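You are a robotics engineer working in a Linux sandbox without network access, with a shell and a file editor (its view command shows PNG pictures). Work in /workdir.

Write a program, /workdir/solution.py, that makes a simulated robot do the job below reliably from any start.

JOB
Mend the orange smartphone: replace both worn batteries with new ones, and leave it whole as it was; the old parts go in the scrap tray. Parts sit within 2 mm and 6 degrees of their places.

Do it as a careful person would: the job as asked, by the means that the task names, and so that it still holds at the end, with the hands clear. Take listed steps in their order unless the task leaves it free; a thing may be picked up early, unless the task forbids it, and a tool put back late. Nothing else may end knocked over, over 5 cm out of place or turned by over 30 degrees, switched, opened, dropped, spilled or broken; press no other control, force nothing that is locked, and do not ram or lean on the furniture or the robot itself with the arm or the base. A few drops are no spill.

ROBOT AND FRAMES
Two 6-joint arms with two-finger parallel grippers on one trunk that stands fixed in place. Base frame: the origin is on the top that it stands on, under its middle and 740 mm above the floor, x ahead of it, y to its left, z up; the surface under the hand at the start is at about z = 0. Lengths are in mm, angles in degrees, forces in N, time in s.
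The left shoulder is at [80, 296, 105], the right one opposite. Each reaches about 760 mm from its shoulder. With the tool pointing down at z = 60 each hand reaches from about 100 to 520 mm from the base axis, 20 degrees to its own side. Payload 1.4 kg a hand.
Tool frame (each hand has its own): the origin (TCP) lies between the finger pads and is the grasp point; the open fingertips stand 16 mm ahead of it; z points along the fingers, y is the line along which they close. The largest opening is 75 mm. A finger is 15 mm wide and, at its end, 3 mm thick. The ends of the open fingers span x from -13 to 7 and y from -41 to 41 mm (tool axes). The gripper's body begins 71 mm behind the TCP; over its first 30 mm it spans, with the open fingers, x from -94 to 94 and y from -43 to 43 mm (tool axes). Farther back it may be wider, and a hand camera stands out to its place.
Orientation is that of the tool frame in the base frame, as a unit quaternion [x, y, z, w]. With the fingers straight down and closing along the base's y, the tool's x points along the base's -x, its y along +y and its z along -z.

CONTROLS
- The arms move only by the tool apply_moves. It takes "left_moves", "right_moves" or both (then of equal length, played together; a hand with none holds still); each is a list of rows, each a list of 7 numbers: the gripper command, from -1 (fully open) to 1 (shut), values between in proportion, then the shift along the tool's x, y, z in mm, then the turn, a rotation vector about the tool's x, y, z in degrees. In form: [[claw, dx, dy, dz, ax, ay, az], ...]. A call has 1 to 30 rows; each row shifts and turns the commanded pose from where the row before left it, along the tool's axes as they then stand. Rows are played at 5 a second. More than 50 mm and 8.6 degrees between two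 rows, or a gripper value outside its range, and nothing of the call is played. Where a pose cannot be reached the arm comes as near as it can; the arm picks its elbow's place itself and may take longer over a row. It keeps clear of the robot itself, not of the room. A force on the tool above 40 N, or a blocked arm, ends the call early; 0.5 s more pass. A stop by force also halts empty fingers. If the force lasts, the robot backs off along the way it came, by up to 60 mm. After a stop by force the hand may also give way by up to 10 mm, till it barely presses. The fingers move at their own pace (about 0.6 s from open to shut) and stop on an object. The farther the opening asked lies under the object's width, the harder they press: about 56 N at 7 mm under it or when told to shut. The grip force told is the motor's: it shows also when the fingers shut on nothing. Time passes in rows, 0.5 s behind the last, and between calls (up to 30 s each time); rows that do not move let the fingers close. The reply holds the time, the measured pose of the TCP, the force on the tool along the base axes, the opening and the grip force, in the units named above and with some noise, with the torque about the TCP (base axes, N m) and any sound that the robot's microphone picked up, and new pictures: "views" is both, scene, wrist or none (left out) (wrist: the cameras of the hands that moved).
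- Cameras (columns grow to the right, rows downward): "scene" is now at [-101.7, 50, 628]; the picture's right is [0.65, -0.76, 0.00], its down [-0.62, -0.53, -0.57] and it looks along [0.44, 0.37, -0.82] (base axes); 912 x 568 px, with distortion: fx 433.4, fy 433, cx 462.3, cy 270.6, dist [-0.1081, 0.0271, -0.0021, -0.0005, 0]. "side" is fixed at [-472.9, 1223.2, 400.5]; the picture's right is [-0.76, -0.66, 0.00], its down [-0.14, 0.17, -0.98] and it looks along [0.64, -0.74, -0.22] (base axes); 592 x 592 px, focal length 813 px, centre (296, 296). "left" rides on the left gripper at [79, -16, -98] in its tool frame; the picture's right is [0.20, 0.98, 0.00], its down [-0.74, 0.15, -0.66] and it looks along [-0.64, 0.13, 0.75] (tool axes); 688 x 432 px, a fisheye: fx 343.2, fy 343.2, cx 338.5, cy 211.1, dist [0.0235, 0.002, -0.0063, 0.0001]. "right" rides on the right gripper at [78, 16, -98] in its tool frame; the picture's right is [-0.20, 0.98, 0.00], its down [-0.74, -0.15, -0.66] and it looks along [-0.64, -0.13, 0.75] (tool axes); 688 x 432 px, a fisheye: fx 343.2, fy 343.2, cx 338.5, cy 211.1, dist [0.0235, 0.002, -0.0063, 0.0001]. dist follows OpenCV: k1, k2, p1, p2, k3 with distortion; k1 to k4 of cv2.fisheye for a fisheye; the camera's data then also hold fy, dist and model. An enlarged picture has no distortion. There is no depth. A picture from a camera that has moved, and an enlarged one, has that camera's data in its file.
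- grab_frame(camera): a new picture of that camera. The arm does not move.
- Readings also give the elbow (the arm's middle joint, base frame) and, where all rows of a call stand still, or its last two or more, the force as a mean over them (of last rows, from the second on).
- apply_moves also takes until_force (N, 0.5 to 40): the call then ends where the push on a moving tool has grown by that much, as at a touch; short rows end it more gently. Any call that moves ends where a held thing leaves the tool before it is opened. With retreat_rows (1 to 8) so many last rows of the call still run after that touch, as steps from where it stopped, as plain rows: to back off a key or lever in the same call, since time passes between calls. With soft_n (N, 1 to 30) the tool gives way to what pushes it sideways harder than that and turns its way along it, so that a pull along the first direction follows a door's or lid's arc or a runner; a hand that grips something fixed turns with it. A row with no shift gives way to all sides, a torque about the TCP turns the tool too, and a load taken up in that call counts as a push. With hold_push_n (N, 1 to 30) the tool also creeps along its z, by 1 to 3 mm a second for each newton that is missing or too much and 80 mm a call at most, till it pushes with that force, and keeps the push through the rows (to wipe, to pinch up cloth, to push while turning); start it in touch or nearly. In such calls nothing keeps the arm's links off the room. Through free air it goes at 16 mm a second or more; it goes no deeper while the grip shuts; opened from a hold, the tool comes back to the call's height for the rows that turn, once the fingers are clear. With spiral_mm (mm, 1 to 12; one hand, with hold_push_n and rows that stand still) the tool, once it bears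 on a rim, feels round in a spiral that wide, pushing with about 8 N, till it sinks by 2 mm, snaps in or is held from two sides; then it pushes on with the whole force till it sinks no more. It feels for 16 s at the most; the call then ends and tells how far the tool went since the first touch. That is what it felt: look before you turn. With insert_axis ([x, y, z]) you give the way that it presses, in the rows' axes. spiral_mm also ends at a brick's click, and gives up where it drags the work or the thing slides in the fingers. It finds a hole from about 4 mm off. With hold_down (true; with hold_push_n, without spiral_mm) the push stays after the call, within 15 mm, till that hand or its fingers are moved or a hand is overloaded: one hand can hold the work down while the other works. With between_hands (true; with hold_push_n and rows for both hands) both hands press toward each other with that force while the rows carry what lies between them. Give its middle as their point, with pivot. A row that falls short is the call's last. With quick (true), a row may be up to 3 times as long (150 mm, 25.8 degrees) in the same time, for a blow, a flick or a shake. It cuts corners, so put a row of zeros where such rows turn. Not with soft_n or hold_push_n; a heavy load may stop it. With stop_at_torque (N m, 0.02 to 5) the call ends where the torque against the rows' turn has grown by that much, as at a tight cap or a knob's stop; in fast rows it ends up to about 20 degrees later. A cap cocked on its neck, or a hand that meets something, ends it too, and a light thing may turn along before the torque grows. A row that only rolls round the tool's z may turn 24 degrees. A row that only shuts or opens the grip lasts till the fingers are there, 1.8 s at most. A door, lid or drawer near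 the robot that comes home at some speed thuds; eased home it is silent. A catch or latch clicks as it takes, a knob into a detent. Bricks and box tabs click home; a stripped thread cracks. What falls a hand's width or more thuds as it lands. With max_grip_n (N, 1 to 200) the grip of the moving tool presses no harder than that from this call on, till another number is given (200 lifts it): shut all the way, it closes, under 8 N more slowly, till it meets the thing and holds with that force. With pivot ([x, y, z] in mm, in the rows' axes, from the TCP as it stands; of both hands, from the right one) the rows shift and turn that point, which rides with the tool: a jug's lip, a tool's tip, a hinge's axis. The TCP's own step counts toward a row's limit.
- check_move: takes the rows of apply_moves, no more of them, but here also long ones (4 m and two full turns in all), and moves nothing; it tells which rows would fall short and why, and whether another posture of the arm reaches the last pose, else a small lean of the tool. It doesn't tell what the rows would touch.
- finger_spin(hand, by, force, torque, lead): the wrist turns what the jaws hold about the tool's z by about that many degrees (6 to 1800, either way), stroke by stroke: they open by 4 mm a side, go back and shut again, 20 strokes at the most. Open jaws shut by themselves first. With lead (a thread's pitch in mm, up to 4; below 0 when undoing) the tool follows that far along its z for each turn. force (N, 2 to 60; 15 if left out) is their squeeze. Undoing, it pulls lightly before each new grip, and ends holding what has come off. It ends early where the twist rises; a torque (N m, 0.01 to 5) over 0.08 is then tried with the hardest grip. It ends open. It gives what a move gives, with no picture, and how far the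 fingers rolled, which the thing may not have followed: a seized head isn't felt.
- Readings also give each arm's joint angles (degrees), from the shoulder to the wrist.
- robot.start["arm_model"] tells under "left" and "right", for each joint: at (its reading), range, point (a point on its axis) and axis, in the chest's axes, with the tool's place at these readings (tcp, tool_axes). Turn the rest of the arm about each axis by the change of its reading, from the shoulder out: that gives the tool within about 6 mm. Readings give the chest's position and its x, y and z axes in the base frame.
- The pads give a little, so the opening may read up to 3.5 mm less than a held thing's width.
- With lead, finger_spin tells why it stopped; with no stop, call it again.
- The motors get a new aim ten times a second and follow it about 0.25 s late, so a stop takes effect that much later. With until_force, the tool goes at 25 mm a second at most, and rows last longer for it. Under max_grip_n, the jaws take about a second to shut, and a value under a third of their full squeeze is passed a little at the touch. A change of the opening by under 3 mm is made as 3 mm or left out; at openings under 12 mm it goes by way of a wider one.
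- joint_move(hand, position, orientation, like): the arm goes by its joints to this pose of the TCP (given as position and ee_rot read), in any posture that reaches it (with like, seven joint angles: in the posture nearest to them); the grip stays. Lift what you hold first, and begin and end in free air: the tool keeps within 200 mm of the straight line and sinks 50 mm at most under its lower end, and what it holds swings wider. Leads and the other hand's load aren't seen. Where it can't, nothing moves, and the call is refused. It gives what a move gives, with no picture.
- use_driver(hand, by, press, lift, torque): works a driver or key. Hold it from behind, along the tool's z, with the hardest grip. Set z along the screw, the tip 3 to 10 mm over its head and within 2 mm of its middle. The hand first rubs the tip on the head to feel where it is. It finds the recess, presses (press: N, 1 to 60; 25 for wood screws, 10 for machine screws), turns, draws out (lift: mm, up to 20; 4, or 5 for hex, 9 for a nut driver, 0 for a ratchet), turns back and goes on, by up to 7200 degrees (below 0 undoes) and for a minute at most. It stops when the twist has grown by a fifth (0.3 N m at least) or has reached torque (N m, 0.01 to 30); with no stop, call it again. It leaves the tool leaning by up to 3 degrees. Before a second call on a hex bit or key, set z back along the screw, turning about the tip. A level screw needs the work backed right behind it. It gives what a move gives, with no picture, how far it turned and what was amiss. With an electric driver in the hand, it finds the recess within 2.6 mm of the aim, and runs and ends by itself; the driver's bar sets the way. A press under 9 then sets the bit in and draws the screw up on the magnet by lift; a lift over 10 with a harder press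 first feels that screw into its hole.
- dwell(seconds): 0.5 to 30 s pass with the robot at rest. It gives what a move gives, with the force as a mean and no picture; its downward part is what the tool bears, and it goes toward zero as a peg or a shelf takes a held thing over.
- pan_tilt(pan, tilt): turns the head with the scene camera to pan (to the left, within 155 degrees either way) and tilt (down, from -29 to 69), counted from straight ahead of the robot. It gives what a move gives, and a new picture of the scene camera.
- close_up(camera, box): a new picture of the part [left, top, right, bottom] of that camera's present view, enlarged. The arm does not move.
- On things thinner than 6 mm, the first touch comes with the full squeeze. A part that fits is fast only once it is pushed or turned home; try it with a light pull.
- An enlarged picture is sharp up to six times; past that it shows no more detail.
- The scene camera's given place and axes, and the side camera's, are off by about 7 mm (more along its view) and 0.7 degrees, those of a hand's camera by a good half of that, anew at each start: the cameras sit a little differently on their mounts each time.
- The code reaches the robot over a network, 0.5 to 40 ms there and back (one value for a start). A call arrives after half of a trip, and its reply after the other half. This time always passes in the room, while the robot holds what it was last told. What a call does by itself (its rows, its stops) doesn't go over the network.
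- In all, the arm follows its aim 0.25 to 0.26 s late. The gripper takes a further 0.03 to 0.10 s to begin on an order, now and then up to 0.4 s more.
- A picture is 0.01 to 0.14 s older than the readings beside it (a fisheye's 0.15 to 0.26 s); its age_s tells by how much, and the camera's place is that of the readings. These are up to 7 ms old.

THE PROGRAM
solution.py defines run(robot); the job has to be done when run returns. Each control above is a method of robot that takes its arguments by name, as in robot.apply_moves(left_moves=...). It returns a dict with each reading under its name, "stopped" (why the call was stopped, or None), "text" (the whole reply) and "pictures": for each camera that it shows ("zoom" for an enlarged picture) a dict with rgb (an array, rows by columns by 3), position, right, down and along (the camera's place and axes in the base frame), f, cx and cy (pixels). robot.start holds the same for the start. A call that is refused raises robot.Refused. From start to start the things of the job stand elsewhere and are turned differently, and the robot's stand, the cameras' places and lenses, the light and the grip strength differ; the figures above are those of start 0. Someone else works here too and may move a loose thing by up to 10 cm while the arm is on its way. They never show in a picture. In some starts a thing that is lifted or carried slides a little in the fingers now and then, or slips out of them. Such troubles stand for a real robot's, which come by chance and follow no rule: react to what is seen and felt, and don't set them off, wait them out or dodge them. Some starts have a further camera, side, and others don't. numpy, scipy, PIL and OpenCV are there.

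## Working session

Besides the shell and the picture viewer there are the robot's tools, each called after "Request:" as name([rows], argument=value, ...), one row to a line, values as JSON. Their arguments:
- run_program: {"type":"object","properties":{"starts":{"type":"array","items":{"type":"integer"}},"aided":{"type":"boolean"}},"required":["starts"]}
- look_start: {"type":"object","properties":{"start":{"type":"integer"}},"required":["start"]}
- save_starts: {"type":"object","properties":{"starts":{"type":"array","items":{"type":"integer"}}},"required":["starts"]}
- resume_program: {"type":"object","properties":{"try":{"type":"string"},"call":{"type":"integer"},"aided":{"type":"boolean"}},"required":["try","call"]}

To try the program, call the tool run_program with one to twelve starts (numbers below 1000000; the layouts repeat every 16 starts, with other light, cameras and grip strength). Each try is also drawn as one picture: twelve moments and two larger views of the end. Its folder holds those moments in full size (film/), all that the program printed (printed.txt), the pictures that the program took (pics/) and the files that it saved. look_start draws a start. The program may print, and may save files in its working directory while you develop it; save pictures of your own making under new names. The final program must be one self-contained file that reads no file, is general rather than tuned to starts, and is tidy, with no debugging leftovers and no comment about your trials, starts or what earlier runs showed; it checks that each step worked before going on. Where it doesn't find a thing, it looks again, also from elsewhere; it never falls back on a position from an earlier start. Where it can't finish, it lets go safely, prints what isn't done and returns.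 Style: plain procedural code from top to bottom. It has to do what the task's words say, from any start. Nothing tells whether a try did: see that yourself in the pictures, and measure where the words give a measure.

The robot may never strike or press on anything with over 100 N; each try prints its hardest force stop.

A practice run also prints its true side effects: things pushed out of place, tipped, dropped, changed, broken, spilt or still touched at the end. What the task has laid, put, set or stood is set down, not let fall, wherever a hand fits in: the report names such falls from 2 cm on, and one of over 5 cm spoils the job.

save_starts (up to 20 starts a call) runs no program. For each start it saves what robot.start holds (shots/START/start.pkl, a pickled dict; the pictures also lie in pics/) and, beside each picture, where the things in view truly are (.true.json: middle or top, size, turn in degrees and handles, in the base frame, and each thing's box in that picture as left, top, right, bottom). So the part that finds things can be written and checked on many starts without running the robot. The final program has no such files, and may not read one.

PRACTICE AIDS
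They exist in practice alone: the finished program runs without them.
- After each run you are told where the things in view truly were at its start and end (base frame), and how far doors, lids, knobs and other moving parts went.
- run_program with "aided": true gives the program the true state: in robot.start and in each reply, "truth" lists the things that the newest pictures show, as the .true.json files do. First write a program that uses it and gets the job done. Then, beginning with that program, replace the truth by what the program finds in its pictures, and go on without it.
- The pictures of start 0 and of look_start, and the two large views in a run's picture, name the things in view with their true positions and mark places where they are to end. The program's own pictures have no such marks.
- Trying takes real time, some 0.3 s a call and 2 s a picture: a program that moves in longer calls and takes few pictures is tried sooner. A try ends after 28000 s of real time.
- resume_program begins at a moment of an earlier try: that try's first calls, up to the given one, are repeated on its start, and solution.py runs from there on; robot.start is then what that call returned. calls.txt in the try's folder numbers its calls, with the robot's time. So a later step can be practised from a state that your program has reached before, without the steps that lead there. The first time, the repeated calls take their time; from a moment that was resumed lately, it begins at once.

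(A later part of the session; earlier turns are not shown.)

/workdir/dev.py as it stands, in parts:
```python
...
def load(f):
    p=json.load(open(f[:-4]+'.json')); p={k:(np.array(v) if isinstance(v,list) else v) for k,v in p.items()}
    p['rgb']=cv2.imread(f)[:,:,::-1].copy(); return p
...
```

View /workdir/tmp/a.png

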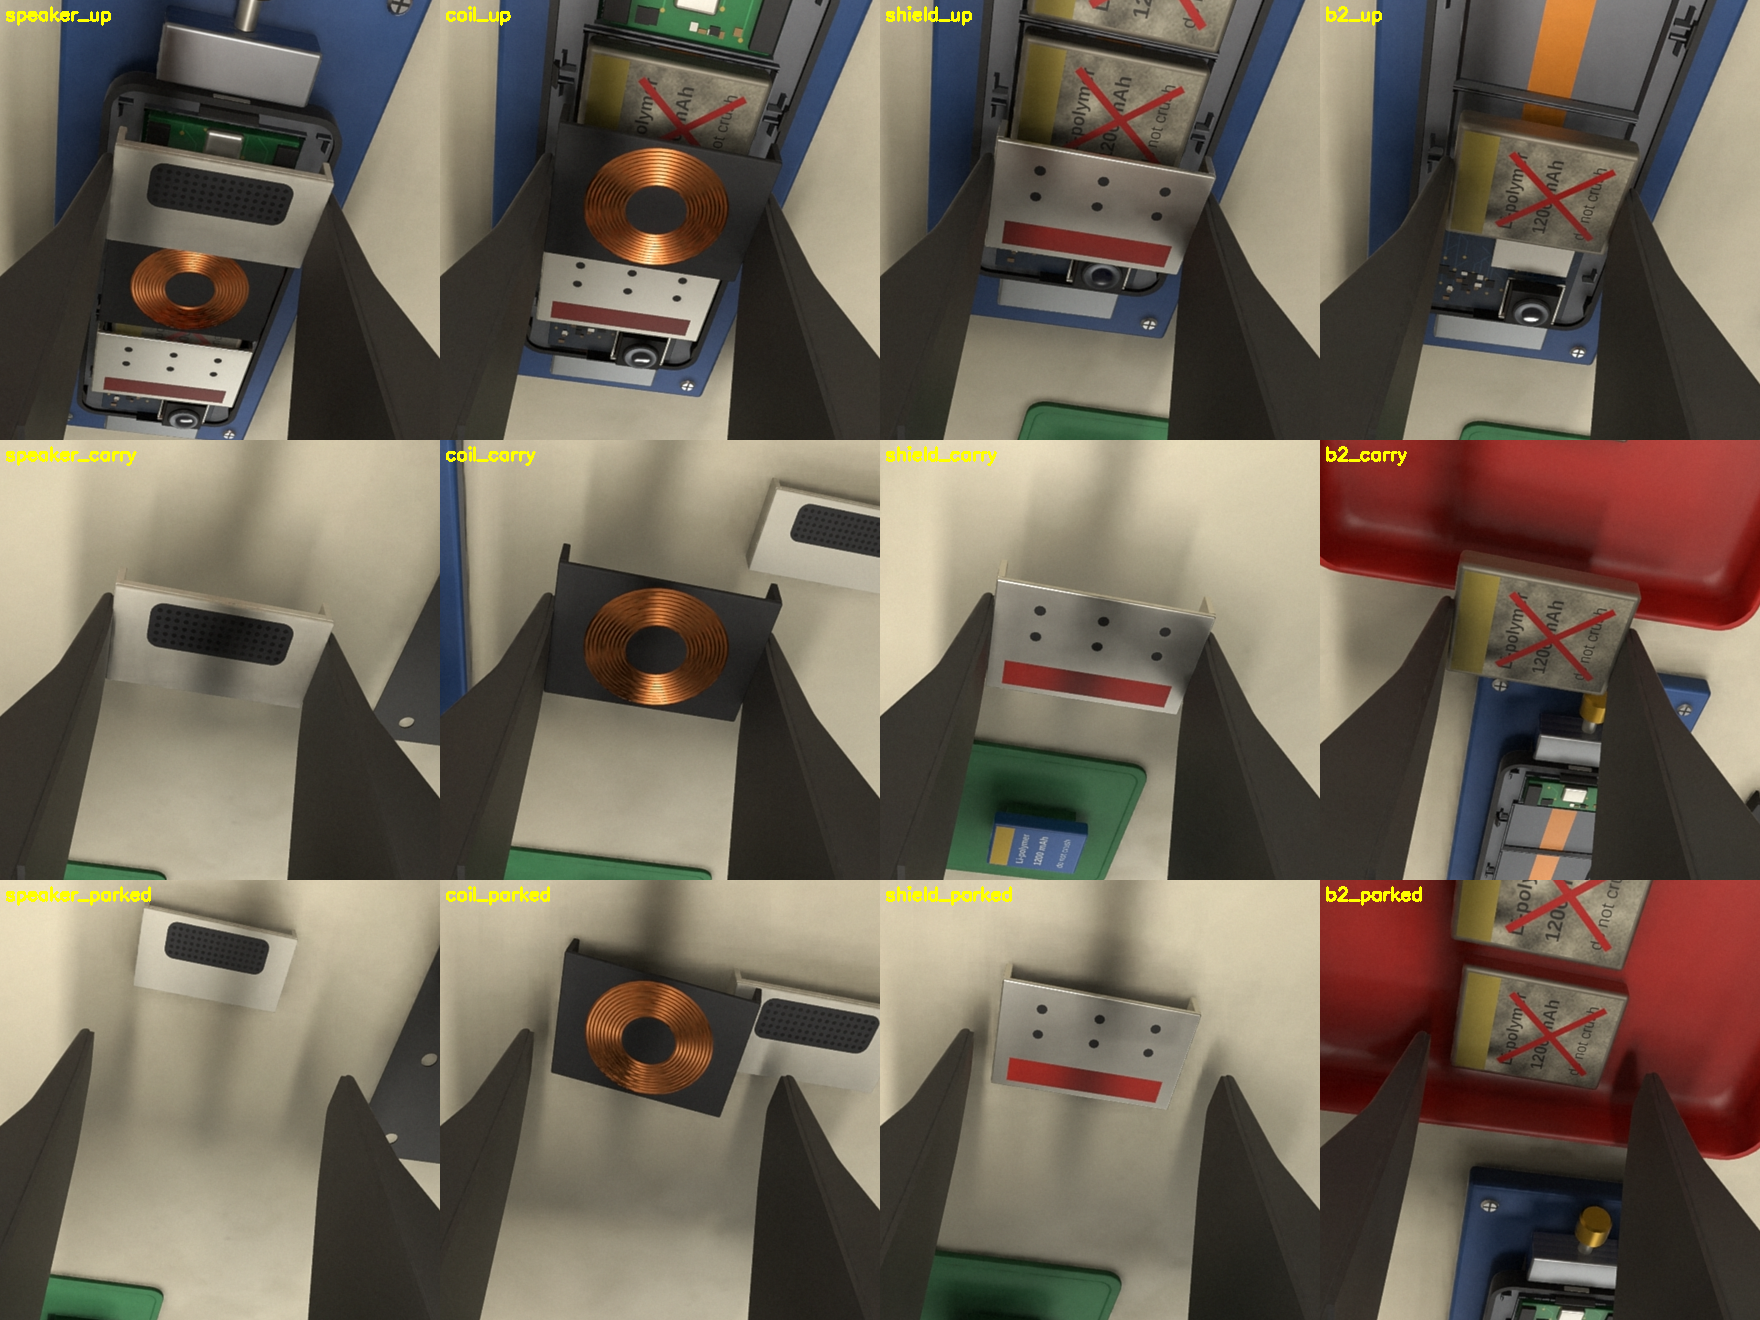

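```bash
cd /workdir && ls -la && cat lib0.py && cat vis0.py
```

```text
total 96
drwxr-xr-x  7 agent agent 4096 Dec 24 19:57 .
drwxr-xr-x 22 root  root  4096 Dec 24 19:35 ..
-rw-r--r--  1 agent agent 2730 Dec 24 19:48 bundle.py
-rw-r--r--  1 agent agent  472 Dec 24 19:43 dev.py
-rw-r--r--  1 agent agent 2534 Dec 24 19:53 e1.py
-rw-r--r--  1 agent agent 2953 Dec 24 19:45 lib0.py
-rwxr-xr-x  1 agent agent   35 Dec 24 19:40 mk.sh
-rw-r--r--  1 agent agent  554 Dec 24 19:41 mont.py
drwxr-xr-x  2 agent agent 4096 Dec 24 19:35 pics
drwxr-xr-x 11 agent agent 4096 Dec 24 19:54 runs
drwxr-xr-x 18 agent agent 4096 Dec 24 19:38 shots
-rw-r--r--  1 agent agent  323 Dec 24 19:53 sil.py
-rw-r--r--  1 agent agent 9746 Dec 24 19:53 solution.py
-rw-r--r--  1 agent agent  539 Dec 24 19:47 sq.py
drwxr-xr-x  3 agent agent 4096 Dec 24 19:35 start0
-rw-r--r--  1 agent agent  603 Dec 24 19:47 t1.py
-rw-r--r--  1 agent agent 2163 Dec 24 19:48 t2.py
-rw-r--r--  1 agent agent 2686 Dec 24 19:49 t3.py
-rw-r--r--  1 agent agent  801 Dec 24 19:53 t4.py
-rw-r--r--  1 agent agent  545 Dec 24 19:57 t5.py
drwxr-xr-x  2 agent agent 4096 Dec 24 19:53 tmp
-rw-r--r--  1 agent agent 3936 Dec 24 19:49 vis0.py
import numpy as np, cv2, pickle
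from scipy.spatial.transform import Rotation as Rot
np.set_printoptions(precision=2,suppress=True,linewidth=200)
class S: pass
def upd(r):
    if 'left_position' in r:
        S.r=r; S.p=np.array(r['left_position']); S.R=Rot.from_quat(r['left_ee_rot']).as_matrix()
    return r
def down(psi,tx=0,ty=0):
    return Rot.from_euler('z',psi,degrees=True).as_matrix()@np.diag([-1.,1,-1])@Rot.from_rotvec([tx,ty,0],degrees=True).as_matrix()
def rows_for(p0,R0,p1,R1,claw,step=25,astep=7,n=None):
    rv=Rot.from_matrix(R0.T@R1).as_rotvec(degrees=True)
    if n is None: n=int(max(1,np.ceil(np.linalg.norm(p1-p0)/step),np.ceil(np.linalg.norm(rv)/astep)))
    rows=[];R=R0.copy()
    for i in range(n):
        d=R.T@(p1-p0)/n
        rows.append([claw]+[float(x) for x in d]+[float(x) for x in rv/n]); R=R@Rot.from_rotvec(rv/n,degrees=True).as_matrix()
    return rows
def show(tag,p=None,R=None):
    r=S.r
    s=f"{tag} t={r['clock']} p={S.p} w={r['left_gripper_width']} gf={r['left_grip_force']} F={r['left_wrist_force']} T={r['left_ft_torque']} st={r['stopped']}"
    if p is not None: s+=f" err={S.p-p} rerr={Rot.from_matrix(S.R@R.T).as_rotvec(degrees=True)}"
    print(s)
def go(robot,p,R,claw=None,step=25,tag='go',n=None,**k):
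    if claw is not None: S.claw=claw
    p=np.array(p,float)
    rows=rows_for(S.p,S.R,p,R,S.claw,step,n=n)
    upd(robot.apply_moves(left_moves=rows,**k)); show(tag,p,R)
    return S.r
def claw_for(w): return float(np.clip(1-2*w/75,-1,1))
def proj(p, X):
    R=np.array([p['right'],p['down'],p['along']]); c=R@(np.array(X,float)-p['position'])
    x,y=c[0]/c[2],c[1]/c[2]
    if p.get('model')=='radial':
        k1,k2,p1,p2,k3=p['dist']; r2=x*x+y*y; d=1+k1*r2+k2*r2*r2
    elif p.get('model')=='fisheye':
        r=np.hypot(x,y); th=np.arctan(r); k=p['dist']; d=th*(1+k[0]*th**2+k[1]*th**4+k[2]*th**6+k[3]*th**8)/max(r,1e-9)
    else: d=1
    return np.array([p['f']*x*d+p['cx'], p.get('fy',p['f'])*y*d+p['cy']])
def cu(robot,cam,p,X,h,a=1):
    u,v=proj(p,X)
    q=robot.close_up(camera=cam,box=[int(u-h*a),int(v-h),int(u+h*a),int(v+h)])
    return q['pictures']['zoom']
def rel(robot,d,n=1,claw=None,tag='rel',rot=(0,0,0),**k):
    if claw is not None: S.claw=claw
    d=S.R.T@np.array(d,float)/n; w=S.R.T@np.array(rot,float)/n
    upd(robot.apply_moves(left_moves=[[S.claw]+[float(x) for x in d]+[float(x) for x in w]]*n,**k)); show(tag)
    if 'sound' in S.r['text']: print([l for l in S.r['text'].split('\n') if 'sound' in l])
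    return S.r
def truth(r):
    for t in r.get('truth',[]):
        if 'power' in t['name'] or 'leaflet' in t['name'] or ' mat' in t['name']: continue
        print('   ',t)
LOG=[]
def snap(robot,box=(180,0,500,320),tag=''):
    q=robot.close_up(camera='left',box=list(box)); z=q['pictures']['zoom']
    LOG.append(dict(tag=tag,pic=z,r={k:v for k,v in S.r.items() if k.startswith('left_')}))
    return z
def dump(n='log.pkl'): pickle.dump(LOG,open(n,'wb'))
import numpy as np, cv2
from scipy.spatial.transform import Rotation as Rot
def frame(p=(0,0,0),R=None):
    T=np.eye(4); T[:3,3]=p
    if R is not None: T[:3,:3]=R
    return T
def twist(v): return frame(v[:3],Rot.from_rotvec(v[3:],degrees=True).as_matrix())
def untwist(T): return np.r_[T[:3,3],Rot.from_matrix(T[:3,:3]).as_rotvec(degrees=True)]
inv=np.linalg.inv
def apply(T,P): return np.asarray(P,float)@T[:3,:3].T+T[:3,3]
def camframe(pic):
    R=np.array([pic['right'],pic['down'],pic['along']]).T
    u,_,v=np.linalg.svd(R)
    return frame(pic['position'],u@v)
def pix(pic,C): return C[...,:2]/np.maximum(C[...,2:],1)*pic['f']+[pic['cx'],pic['cy']]
def rrect(cx,cy,w,l,r,z,n=(12,12,4),skip=1.0):
    """points and outward normals"""
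    P=[];N=[]
    for k,(nx,ny) in enumerate([(1,0),(0,1),(-1,0),(0,-1)]):
        h=(l if nx else w)/2-r-(skip if r==0 else 0); m=n[0] if nx else n[1]
        if h>0.05 and m:
            for t in (np.arange(m)+.5)/m*2-1:
                P.append([cx+nx*w/2+abs(ny)*t*h,cy+ny*l/2+abs(nx)*t*h,z]); N.append([nx,ny,0])
        if r>0:
            for a in (k+(np.arange(n[2])+.5)/n[2])*np.pi/2:
                sx,sy=np.sign(np.cos(a)),np.sign(np.sin(a))
                P.append([cx+sx*(w/2-r)+r*np.cos(a),cy+sy*(l/2-r)+r*np.sin(a),z]); N.append([np.cos(a),np.sin(a),0])
    return np.array(P),np.array(N)
def measure(pic,T,P,N,w,reach,minstep=0.15,tg=None):
    """T: camera from model. w: inside minus outside, in log colour"""
    img=pic.get('img')
    if img is None: img=pic['img']=cv2.GaussianBlur(pic['rgb'].astype(np.float32),(0,0),0.7)
    C=apply(T,P); uv=pix(pic,C)
    if tg is None: tg=np.cross([0,0,1.],N)
    t=pix(pic,apply(T,P+0.1*tg))-uv; t/=np.linalg.norm(t,axis=1)[:,None]
    n=np.c_[t[:,1],-t[:,0]]; n*=np.sign(np.sum(n*(pix(pic,apply(T,P+0.1*N))-uv),1))[:,None]
    k=np.arange(-reach-4,reach+5)
    prof=0
    for s in (-2,-1,0,1,2):
        q=(uv[:,None]+k[None,:,None]*n[:,None]+s*t[:,None]).astype(np.float32)
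        prof=prof+cv2.remap(img,q[...,0],q[...,1],cv2.INTER_LINEAR,borderMode=cv2.BORDER_REPLICATE)/5
    L=np.log(prof+8)
    sc=np.sum((L[:,2:-6]+L[:,3:-5]-L[:,5:-3]-L[:,6:-2])/2*np.reshape(w,(-1,1,3)),2)
    j=np.argmax(sc,1); i=np.arange(len(P)); best=sc[i,j]; j=j+4
    win=prof[i[:,None],j[:,None]+np.arange(-4,5)]
    a=win[:,:2].mean(1); b=win[:,-2:].mean(1); d=a-b
    fr=np.clip(np.sum((win-b[:,None])*d[:,None],2)/np.maximum(np.sum(d*d,1),1)[:,None],0,1)
    off=k[j]-3.5+fr[:,1:-1].sum(1)
    m=uv+off[:,None]*n
    H,W=img.shape[:2]
    ok=(best>minstep)&(m.min(1)>4)&(m[:,0]<W-5)&(m[:,1]<H-5)&(C[:,2]>20)
    return m,n,ok
def fit(pic,T,P,N,w,reaches=(40,20,8,4),sig=(20,20,20,5,5,5),tg=None):
    T0=T.copy(); x=np.zeros(6); sig=np.array(sig,float)
    for reach in reaches:
        m,n,ok=measure(pic,T0@twist(x),P,N,w,reach,tg=tg)
        res=lambda x: np.sum((pix(pic,apply(T0@twist(x),P[ok]))-m[ok])*n[ok],1)
        for it in range(8):
            r=res(x); J=np.array([(res(x+1e-3*e)-r)/1e-3 for e in np.eye(6)]).T
            c=max(reach*0.6**it,0.8); wt=1/(1+(r/c)**2)**2
            x=x-np.linalg.solve(J.T@(J*wt[:,None])+np.diag(1/sig**2),J.T@(wt*r)+x/sig**2)
    r=res(x)
    return T0@twist(x),(np.abs(r)<1.2).sum(),len(r),np.median(np.abs(r))
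def ortho(pic,T,z,x0,x1,y0,y1,s=8):
    """picture right = +y, down = +x"""
    Y,X=np.meshgrid(np.arange(y0,y1,1/s),np.arange(x0,x1,1/s))
    uv=pix(pic,apply(T,np.dstack([X,Y,np.full_like(X,z)]))).astype(np.float32)
    return cv2.remap(pic['rgb'],uv[...,0],uv[...,1],cv2.INTER_CUBIC)
def grid(im,x0,x1,y0,y1,s,step=10):
    im=im.copy()
    for x in range(int(np.ceil(x0/step))*step,int(x1),step):
        v=int(round((x-x0)*s)); im[v,::4]=(0,255,0); cv2.putText(im,str(x),(2,v-2),0,0.4,(255,255,0),1)
    for y in range(int(np.ceil(y0/step))*step,int(y1),step):
        u=int(round((y-y0)*s)); im[::4,u]=(0,255,0); cv2.putText(im,str(y),(u+2,12),0,0.4,(255,255,0),1)
    return im
```

```bash
cd /workdir && cat e1.py && cat sil.py && cat bundle.py && cat dev.py && cat mk.sh sq.py && ls runs shots/0 shots/0/pics
```

```text
DOWN=down(90)
def locate(robot,tag='',box=(180,0,500,320)):
    pic=snap(robot,box,tag)
    read=frame(S.p,S.R)
    cam=S.fix@read@S.mount; T=inv(cam)
    P,N=sil(*rrect(0,0,83.86,199.64,0,0,(40,20,0),3),0,9.84,2.64,cam[:3,3])
    T,*st=fit(pic,T,P,N,[-1,0,1],(12,6,4),(3,3,3,.5,.5,.5))
    pic.pop('img')
    new=inv(T)@inv(S.mount); d=untwist(inv(S.fix@read)@new)
    S.fix=new@inv(read); LOG[-1]['tool']=new
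    print('  loc',tag,st,'tip',apply(new,[0.75,0,16]),'rot',Rot.from_matrix(new[:3,:3]@DOWN.T).as_rotvec(degrees=True),'d',d)
def goF(robot,tip,R=None,**k):
    R=DOWN if R is None else R
    T=inv(S.fix)@frame(tip,R)@frame([-0.75,0,-16])
    return go(robot,T[:3,3],T[:3,:3],**k)
def tipF(): return apply(S.fix@frame(S.p,S.R),[0.75,0,16])
def run(robot):
    upd(robot.start); S.claw=-1
    go(robot,[319,353,80],down(90)); go(robot,[319,353,70],down(90))
    z=robot.grab_frame(camera='left')['pictures']['left']
    M=inv(frame(S.p,S.R))@camframe(z); S.mount=frame([2.78,-.08,.21])@M@twist([0,0,0,.04,.26,-.17])
    S.fix=inv(frame([319,348,0])@twist([5,5,.5,-.4,-1.8,1.35]))@camframe(z)@inv(S.mount)@inv(frame(S.p,S.R))
    locate(robot);locate(robot)
    for name,y,w,top,park in (('speaker',-47,48,30.6,(150,330)),('coil',-11,48,30.6,(215,330)),('shield',27,48,30.6,(190,420)),('b1',-26,40,29,(350,150)),('b2',7,40,29,(350,190))):
        print('=====',name)
        goF(robot,[0,y,45],claw=claw_for(w+8)); goF(robot,[0,y,38]); locate(robot,name+'_above')
        goF(robot,[0,y,34],n=4); goF(robot,[0,y,26],n=6); locate(robot,name+'_at')
        for k in range(3):
            if abs(tipF()[2]-25.5)>0.7: rel(robot,[0,0,25.5-tipF()[2]],n=2)
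        rel(robot,[0,0,0],claw=1,max_grip_n=20,tag='grip'); locate(robot,name+'_grip')
        for i in range(7): rel(robot,[0,0,2],tag='lift')
        locate(robot,name+'_up')
        rel(robot,[0,0,25],n=3)
        go(robot,[park[0],park[1],70],down(90)); snap(robot,tag=name+'_carry')
        go(robot,[park[0],park[1],36],down(90))
        rel(robot,[0,0,-30],n=20,until_force=3,tag='touch')
        rel(robot,[0,0,0],claw=claw_for(w+10)); rel(robot,[0,0,20],n=3); snap(robot,tag=name+'_parked'); rel(robot,[0,0,30],n=3)
        r=robot.grab_frame(camera='scene'); truth(r)
    for y in (-47,-11,27,70):
        goF(robot,[0,y,50],claw=-1);goF(robot,[0,y,50]); locate(robot,'empty'); snap(robot,(260,0,420,160),'empty_z')
    go(robot,[230,480,100],down(90))
    r=robot.grab_frame(camera='scene'); cu(robot,'scene',r['pictures']['scene'],[319,348,25],38,1.5)
    dump()
def sil(P,N,z0,z1,r,eye):
    """silhouette of a slab with rounded edges seen from eye"""
    P=P.copy(); face=np.sum((eye-P)*N,1)>0
    P[:,2]=np.where(face,z0+r,z1-r); P-=r*N
    v=eye-P; tg=np.cross([0,0,1.],N); u=np.cross(tg,v); u/=np.linalg.norm(u,axis=1)[:,None]; u*=np.sign(np.sum(u*N,1))[:,None]
    return P+r*u,N
from vis0 import *
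from scipy.optimize import least_squares
from scipy.sparse import lil_matrix
np.set_printoptions(precision=2,suppress=True,linewidth=200)
def sil(P,N,z0,z1,r,eye):
    """silhouette of a slab with rounded edges seen from eye"""
    P=P.copy(); face=np.sum((eye-P)*N,1)>0
    P[:,2]=np.where(face,z0+r,z1-r); P-=r*N
    v=eye-P; tg=np.cross([0,0,1.],N); u=np.cross(tg,v); u/=np.linalg.norm(u,axis=1)[:,None]; u*=np.sign(np.sum(u*N,1))[:,None]
    return P+r*u,N
def bundle(views,par,free,model,rounds=(6,4,3,3)):
    """views: dict(pic,T,kind); model(par,kind,eye)-> list of (name,P,N,w)"""
    for reach in rounds:
        obs=[]
        for v in views:
            eye=inv(v['T'])[:3,3]; o=[]
            for name,P,N,w in model(par,v['kind'],eye):
                o.append(measure(v['pic'],v['T'],P,N,w,reach))
            obs.append((eye,o))
        def resid(x,split=False):
            p=dict(par); p.update(zip(free,x[:len(free)])); out=[]; names=[]
            for i,v in enumerate(views):
                T=v['T']@twist(x[len(free)+6*i:len(free)+6*i+6])
                for (name,P,N,w),(m,n,ok) in zip(model(p,v['kind'],obs[i][0]),obs[i][1]):
                    out.append(np.sum((pix(v['pic'],apply(T,P[ok]))-m[ok])*n[ok],1)); names.append((i,name))
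            return (out,names) if split else np.concatenate(out)
        x0=np.r_[[par[k] for k in free],np.zeros(6*len(views))]
        out,names=resid(x0,True); sp=lil_matrix((sum(map(len,out)),len(x0))); a=0
        for o,(i,_) in zip(out,names):
            sp[a:a+len(o),:len(free)]=1; sp[a:a+len(o),len(free)+6*i:len(free)+6*i+6]=1; a+=len(o)
        x=x0.copy()
        for it in range(6):
            r=resid(x); J=np.zeros((len(r),len(x))); spd=sp.toarray()
            for k in range(len(free)):
                e=np.zeros(len(x)); e[k]=1e-3; J[:,k]=(resid(x+e)-r)/1e-3
            for k in range(6):
                e=np.zeros(len(x)); e[len(free)+k::6]=1e-3; d=(resid(x+e)-r)/1e-3
                J[:,len(free)+k::6]=d[:,None]*spd[:,len(free)+k::6]
            c=max(0.5,reach*0.6**it); wt=1/(1+(r/c)**2)**2
            H=J.T@(J*wt[:,None])+1e-2*np.eye(len(x))
            x=x-np.linalg.solve(H,J.T@(wt*r))
        par.update(zip(free,x[:len(free)]))
        out,names=resid(x,True)
        for i,v in enumerate(views): v['T']=v['T']@twist(x[len(free)+6*i:len(free)+6*i+6])
    sd=np.sqrt(np.diag(np.linalg.inv(H)))*0.3
    print(' '.join(f'{k}={par[k]:.2f}({s:.2f})' for k,s in zip(free,sd)))
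    for nm in dict.fromkeys(n for _,n in names):
        r=np.concatenate([o for o,(i,n) in zip(out,names) if n==nm]); print(nm,len(r),'inl',np.mean(np.abs(r)<1).round(2),'med',np.median(np.abs(r)).round(2),end='; ')
    print()
    return par
import json,cv2,numpy as np
from scipy.spatial.transform import Rotation as Rot
np.set_printoptions(precision=2,suppress=True,linewidth=200)
def load(f):
    p=json.load(open(f[:-4]+'.json')); p={k:(np.array(v) if isinstance(v,list) else v) for k,v in p.items()}
    p['rgb']=cv2.imread(f)[:,:,::-1].copy(); return p
def back(p,uv,z):
    d=p['right']*(uv[0]-p['cx'])/p['f']+p['down']*(uv[1]-p['cy'])/p['f']+p['along']
    return p['position']+d*(z-p['position'][2])/d[2]
#!/bin/bash
cat "$@" > solution.py
import sys,cv2,numpy as np,os
out=sys.argv[1]; nc=int(sys.argv[2]); W=int(sys.argv[3]); fs=sys.argv[4:]
ims=[]
for f in fs:
    im=cv2.imread(f); h,w=im.shape[:2]
    s=min(W/w,W/h); im=cv2.resize(im,(int(w*s),int(h*s)),interpolation=cv2.INTER_AREA)
    c=np.zeros((W,W,3),np.uint8); c[:im.shape[0],:im.shape[1]]=im
    cv2.putText(c,os.path.basename(f)[:-4],(4,16),0,0.55,(0,255,255),2); ims.append(c)
while len(ims)%nc: ims.append(np.zeros_like(ims[0]))
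cv2.imwrite(out,np.vstack([np.hstack(ims[i:i+nc]) for i in range(0,len(ims),nc)]))
runs:
002_start1
003_start3
004_start3
005_start3
006_start3
007_start18
007_start21
007_start3
008_start3

shots/0:
pics
start.pkl

shots/0/pics:
000_left.json
000_left.png
000_left.true.json
000_right.json
000_right.png
000_right.true.json
000_scene.json
000_scene.png
000_scene.true.json
000_side.json
000_side.png
000_side.true.json
```

```bash
cd /workdir && ls runs/008_start3 runs/008_start3/pics | head -80; python3 -c "
import pickle,cv2,numpy as np
L=pickle.load(open('runs/008_start3/log.pkl','rb'))
for i,l in enumerate(L): print(i,l['tag'],l['pic']['f'],l['r']['left_position'])
L2=pickle.load(open('runs/007_start18/log.pkl','rb'))
print(len(L2))
a=[L[1]['pic']['rgb'],L2[1]['pic']['rgb']]
b=[L[3]['pic']['rgb'],L[-4]['pic']['rgb']]
cv2.imwrite('tmp/a.png',np.vstack([np.hstack(a),np.hstack(b)])[:,:,::-1])
"
```

```text
runs/008_start3:
calls.txt
film
film.png
log.pkl
pics
printed.txt
solution.py

runs/008_start3/pics:
045_left.json
045_left.png
046_zoom.json
046_zoom.png
047_zoom.json
047_zoom.png
051_zoom.json
051_zoom.png
054_zoom.json
054_zoom.png
058_zoom.json
058_zoom.png
067_zoom.json
067_zoom.png
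070_zoom.json
070_zoom.png
076_zoom.json
076_zoom.png
078_scene.json
078_scene.png
081_zoom.json
081_zoom.png
085_zoom.json
085_zoom.png
087_zoom.json
087_zoom.png
096_zoom.json
096_zoom.png
099_zoom.json
099_zoom.png
105_zoom.json
105_zoom.png
108_scene.json
108_scene.png
111_zoom.json
111_zoom.png
115_zoom.json
115_zoom.png
117_zoom.json
117_zoom.png
126_zoom.json
126_zoom.png
129_zoom.json
129_zoom.png
135_zoom.json
135_zoom.png
137_scene.json
137_scene.png
140_zoom.json
140_zoom.png
144_zoom.json
144_zoom.png
149_zoom.json
149_zoom.png
158_zoom.json
158_zoom.png
161_zoom.json
161_zoom.png
167_zoom.json
167_zoom.png
169_scene.json
169_scene.png
172_zoom.json
172_zoom.png
175_zoom.json
175_zoom.png
178_zoom.json
178_zoom.png
186_zoom.json
186_zoom.png
0  597.1 [320.9, 354.9, 73.3]
1  597.1 [320.9, 354.9, 73.3]
2 speaker_above 597.1 [322.4, 301.4, 53.8]
3 speaker_at 597.1 [322.4, 301.6, 44.0]
4 speaker_grip 597.1 [321.5, 301.7, 41.3]
5 speaker_up 597.1 [321.2, 301.6, 51.8]
6 speaker_carry 597.1 [171.2, 326.2, 72.3]
7 speaker_parked 597.1 [169.2, 324.1, 89.6]
8 coil_above 597.1 [323.1, 339.4, 56.4]
9 coil_at 597.1 [322.3, 339.4, 42.4]
10 coil_grip 597.1 [321.6, 339.2, 41.2]
11 coil_up 597.1 [321.1, 339.3, 51.3]
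12 coil_carry 597.1 [219.1, 332.4, 71.0]
13 coil_parked 597.1 [210.5, 327.4, 46.4]
14 shield_above 597.1 [322.3, 378.9, 58.2]
15 shield_at 597.1 [321.6, 377.8, 41.5]
16 shield_grip 597.1 [321.6, 377.0, 41.6]
17 shield_up 597.1 [319.9, 375.2, 51.2]
18 shield_carry 597.1 [193.9, 421.5, 71.3]
19 shield_parked 597.1 [187.3, 418.1, 38.1]
20 b1_above 597.1 [322.9, 325.7, 57.3]
21 b1_at 597.1 [323.7, 323.7, 43.9]
22 b1_grip 597.1 [321.0, 323.1, 41.6]
23 b1_up 597.1 [321.3, 322.8, 46.5]
24 b1_carry 597.1 [348.5, 151.5, 72.9]
25 b1_parked 597.1 [352.3, 149.7, 43.2]
26 b2_above 597.1 [322.6, 358.5, 56.2]
27 b2_at 597.1 [321.8, 360.0, 41.8]
28 b2_grip 597.1 [321.6, 360.2, 41.9]
29 b2_up 597.1 [320.0, 360.2, 51.5]
30 b2_carry 597.1 [351.7, 193.9, 70.1]
31 b2_parked 597.1 [350.7, 187.6, 43.2]
32 empty 597.1 [321.0, 306.1, 67.4]
33 empty_z 1221.2 [321.0, 306.1, 67.4]
34 empty 597.1 [321.9, 340.2, 66.6]
35 empty_z 1221.2 [321.9, 340.2, 66.6]
36 empty 597.1 [318.4, 378.5, 67.4]
37 empty_z 1221.2 [318.4, 378.5, 67.4]
38 empty 597.1 [318.9, 425.5, 66.5]
39 empty_z 1221.2 [318.9, 425.5, 66.5]
16
```

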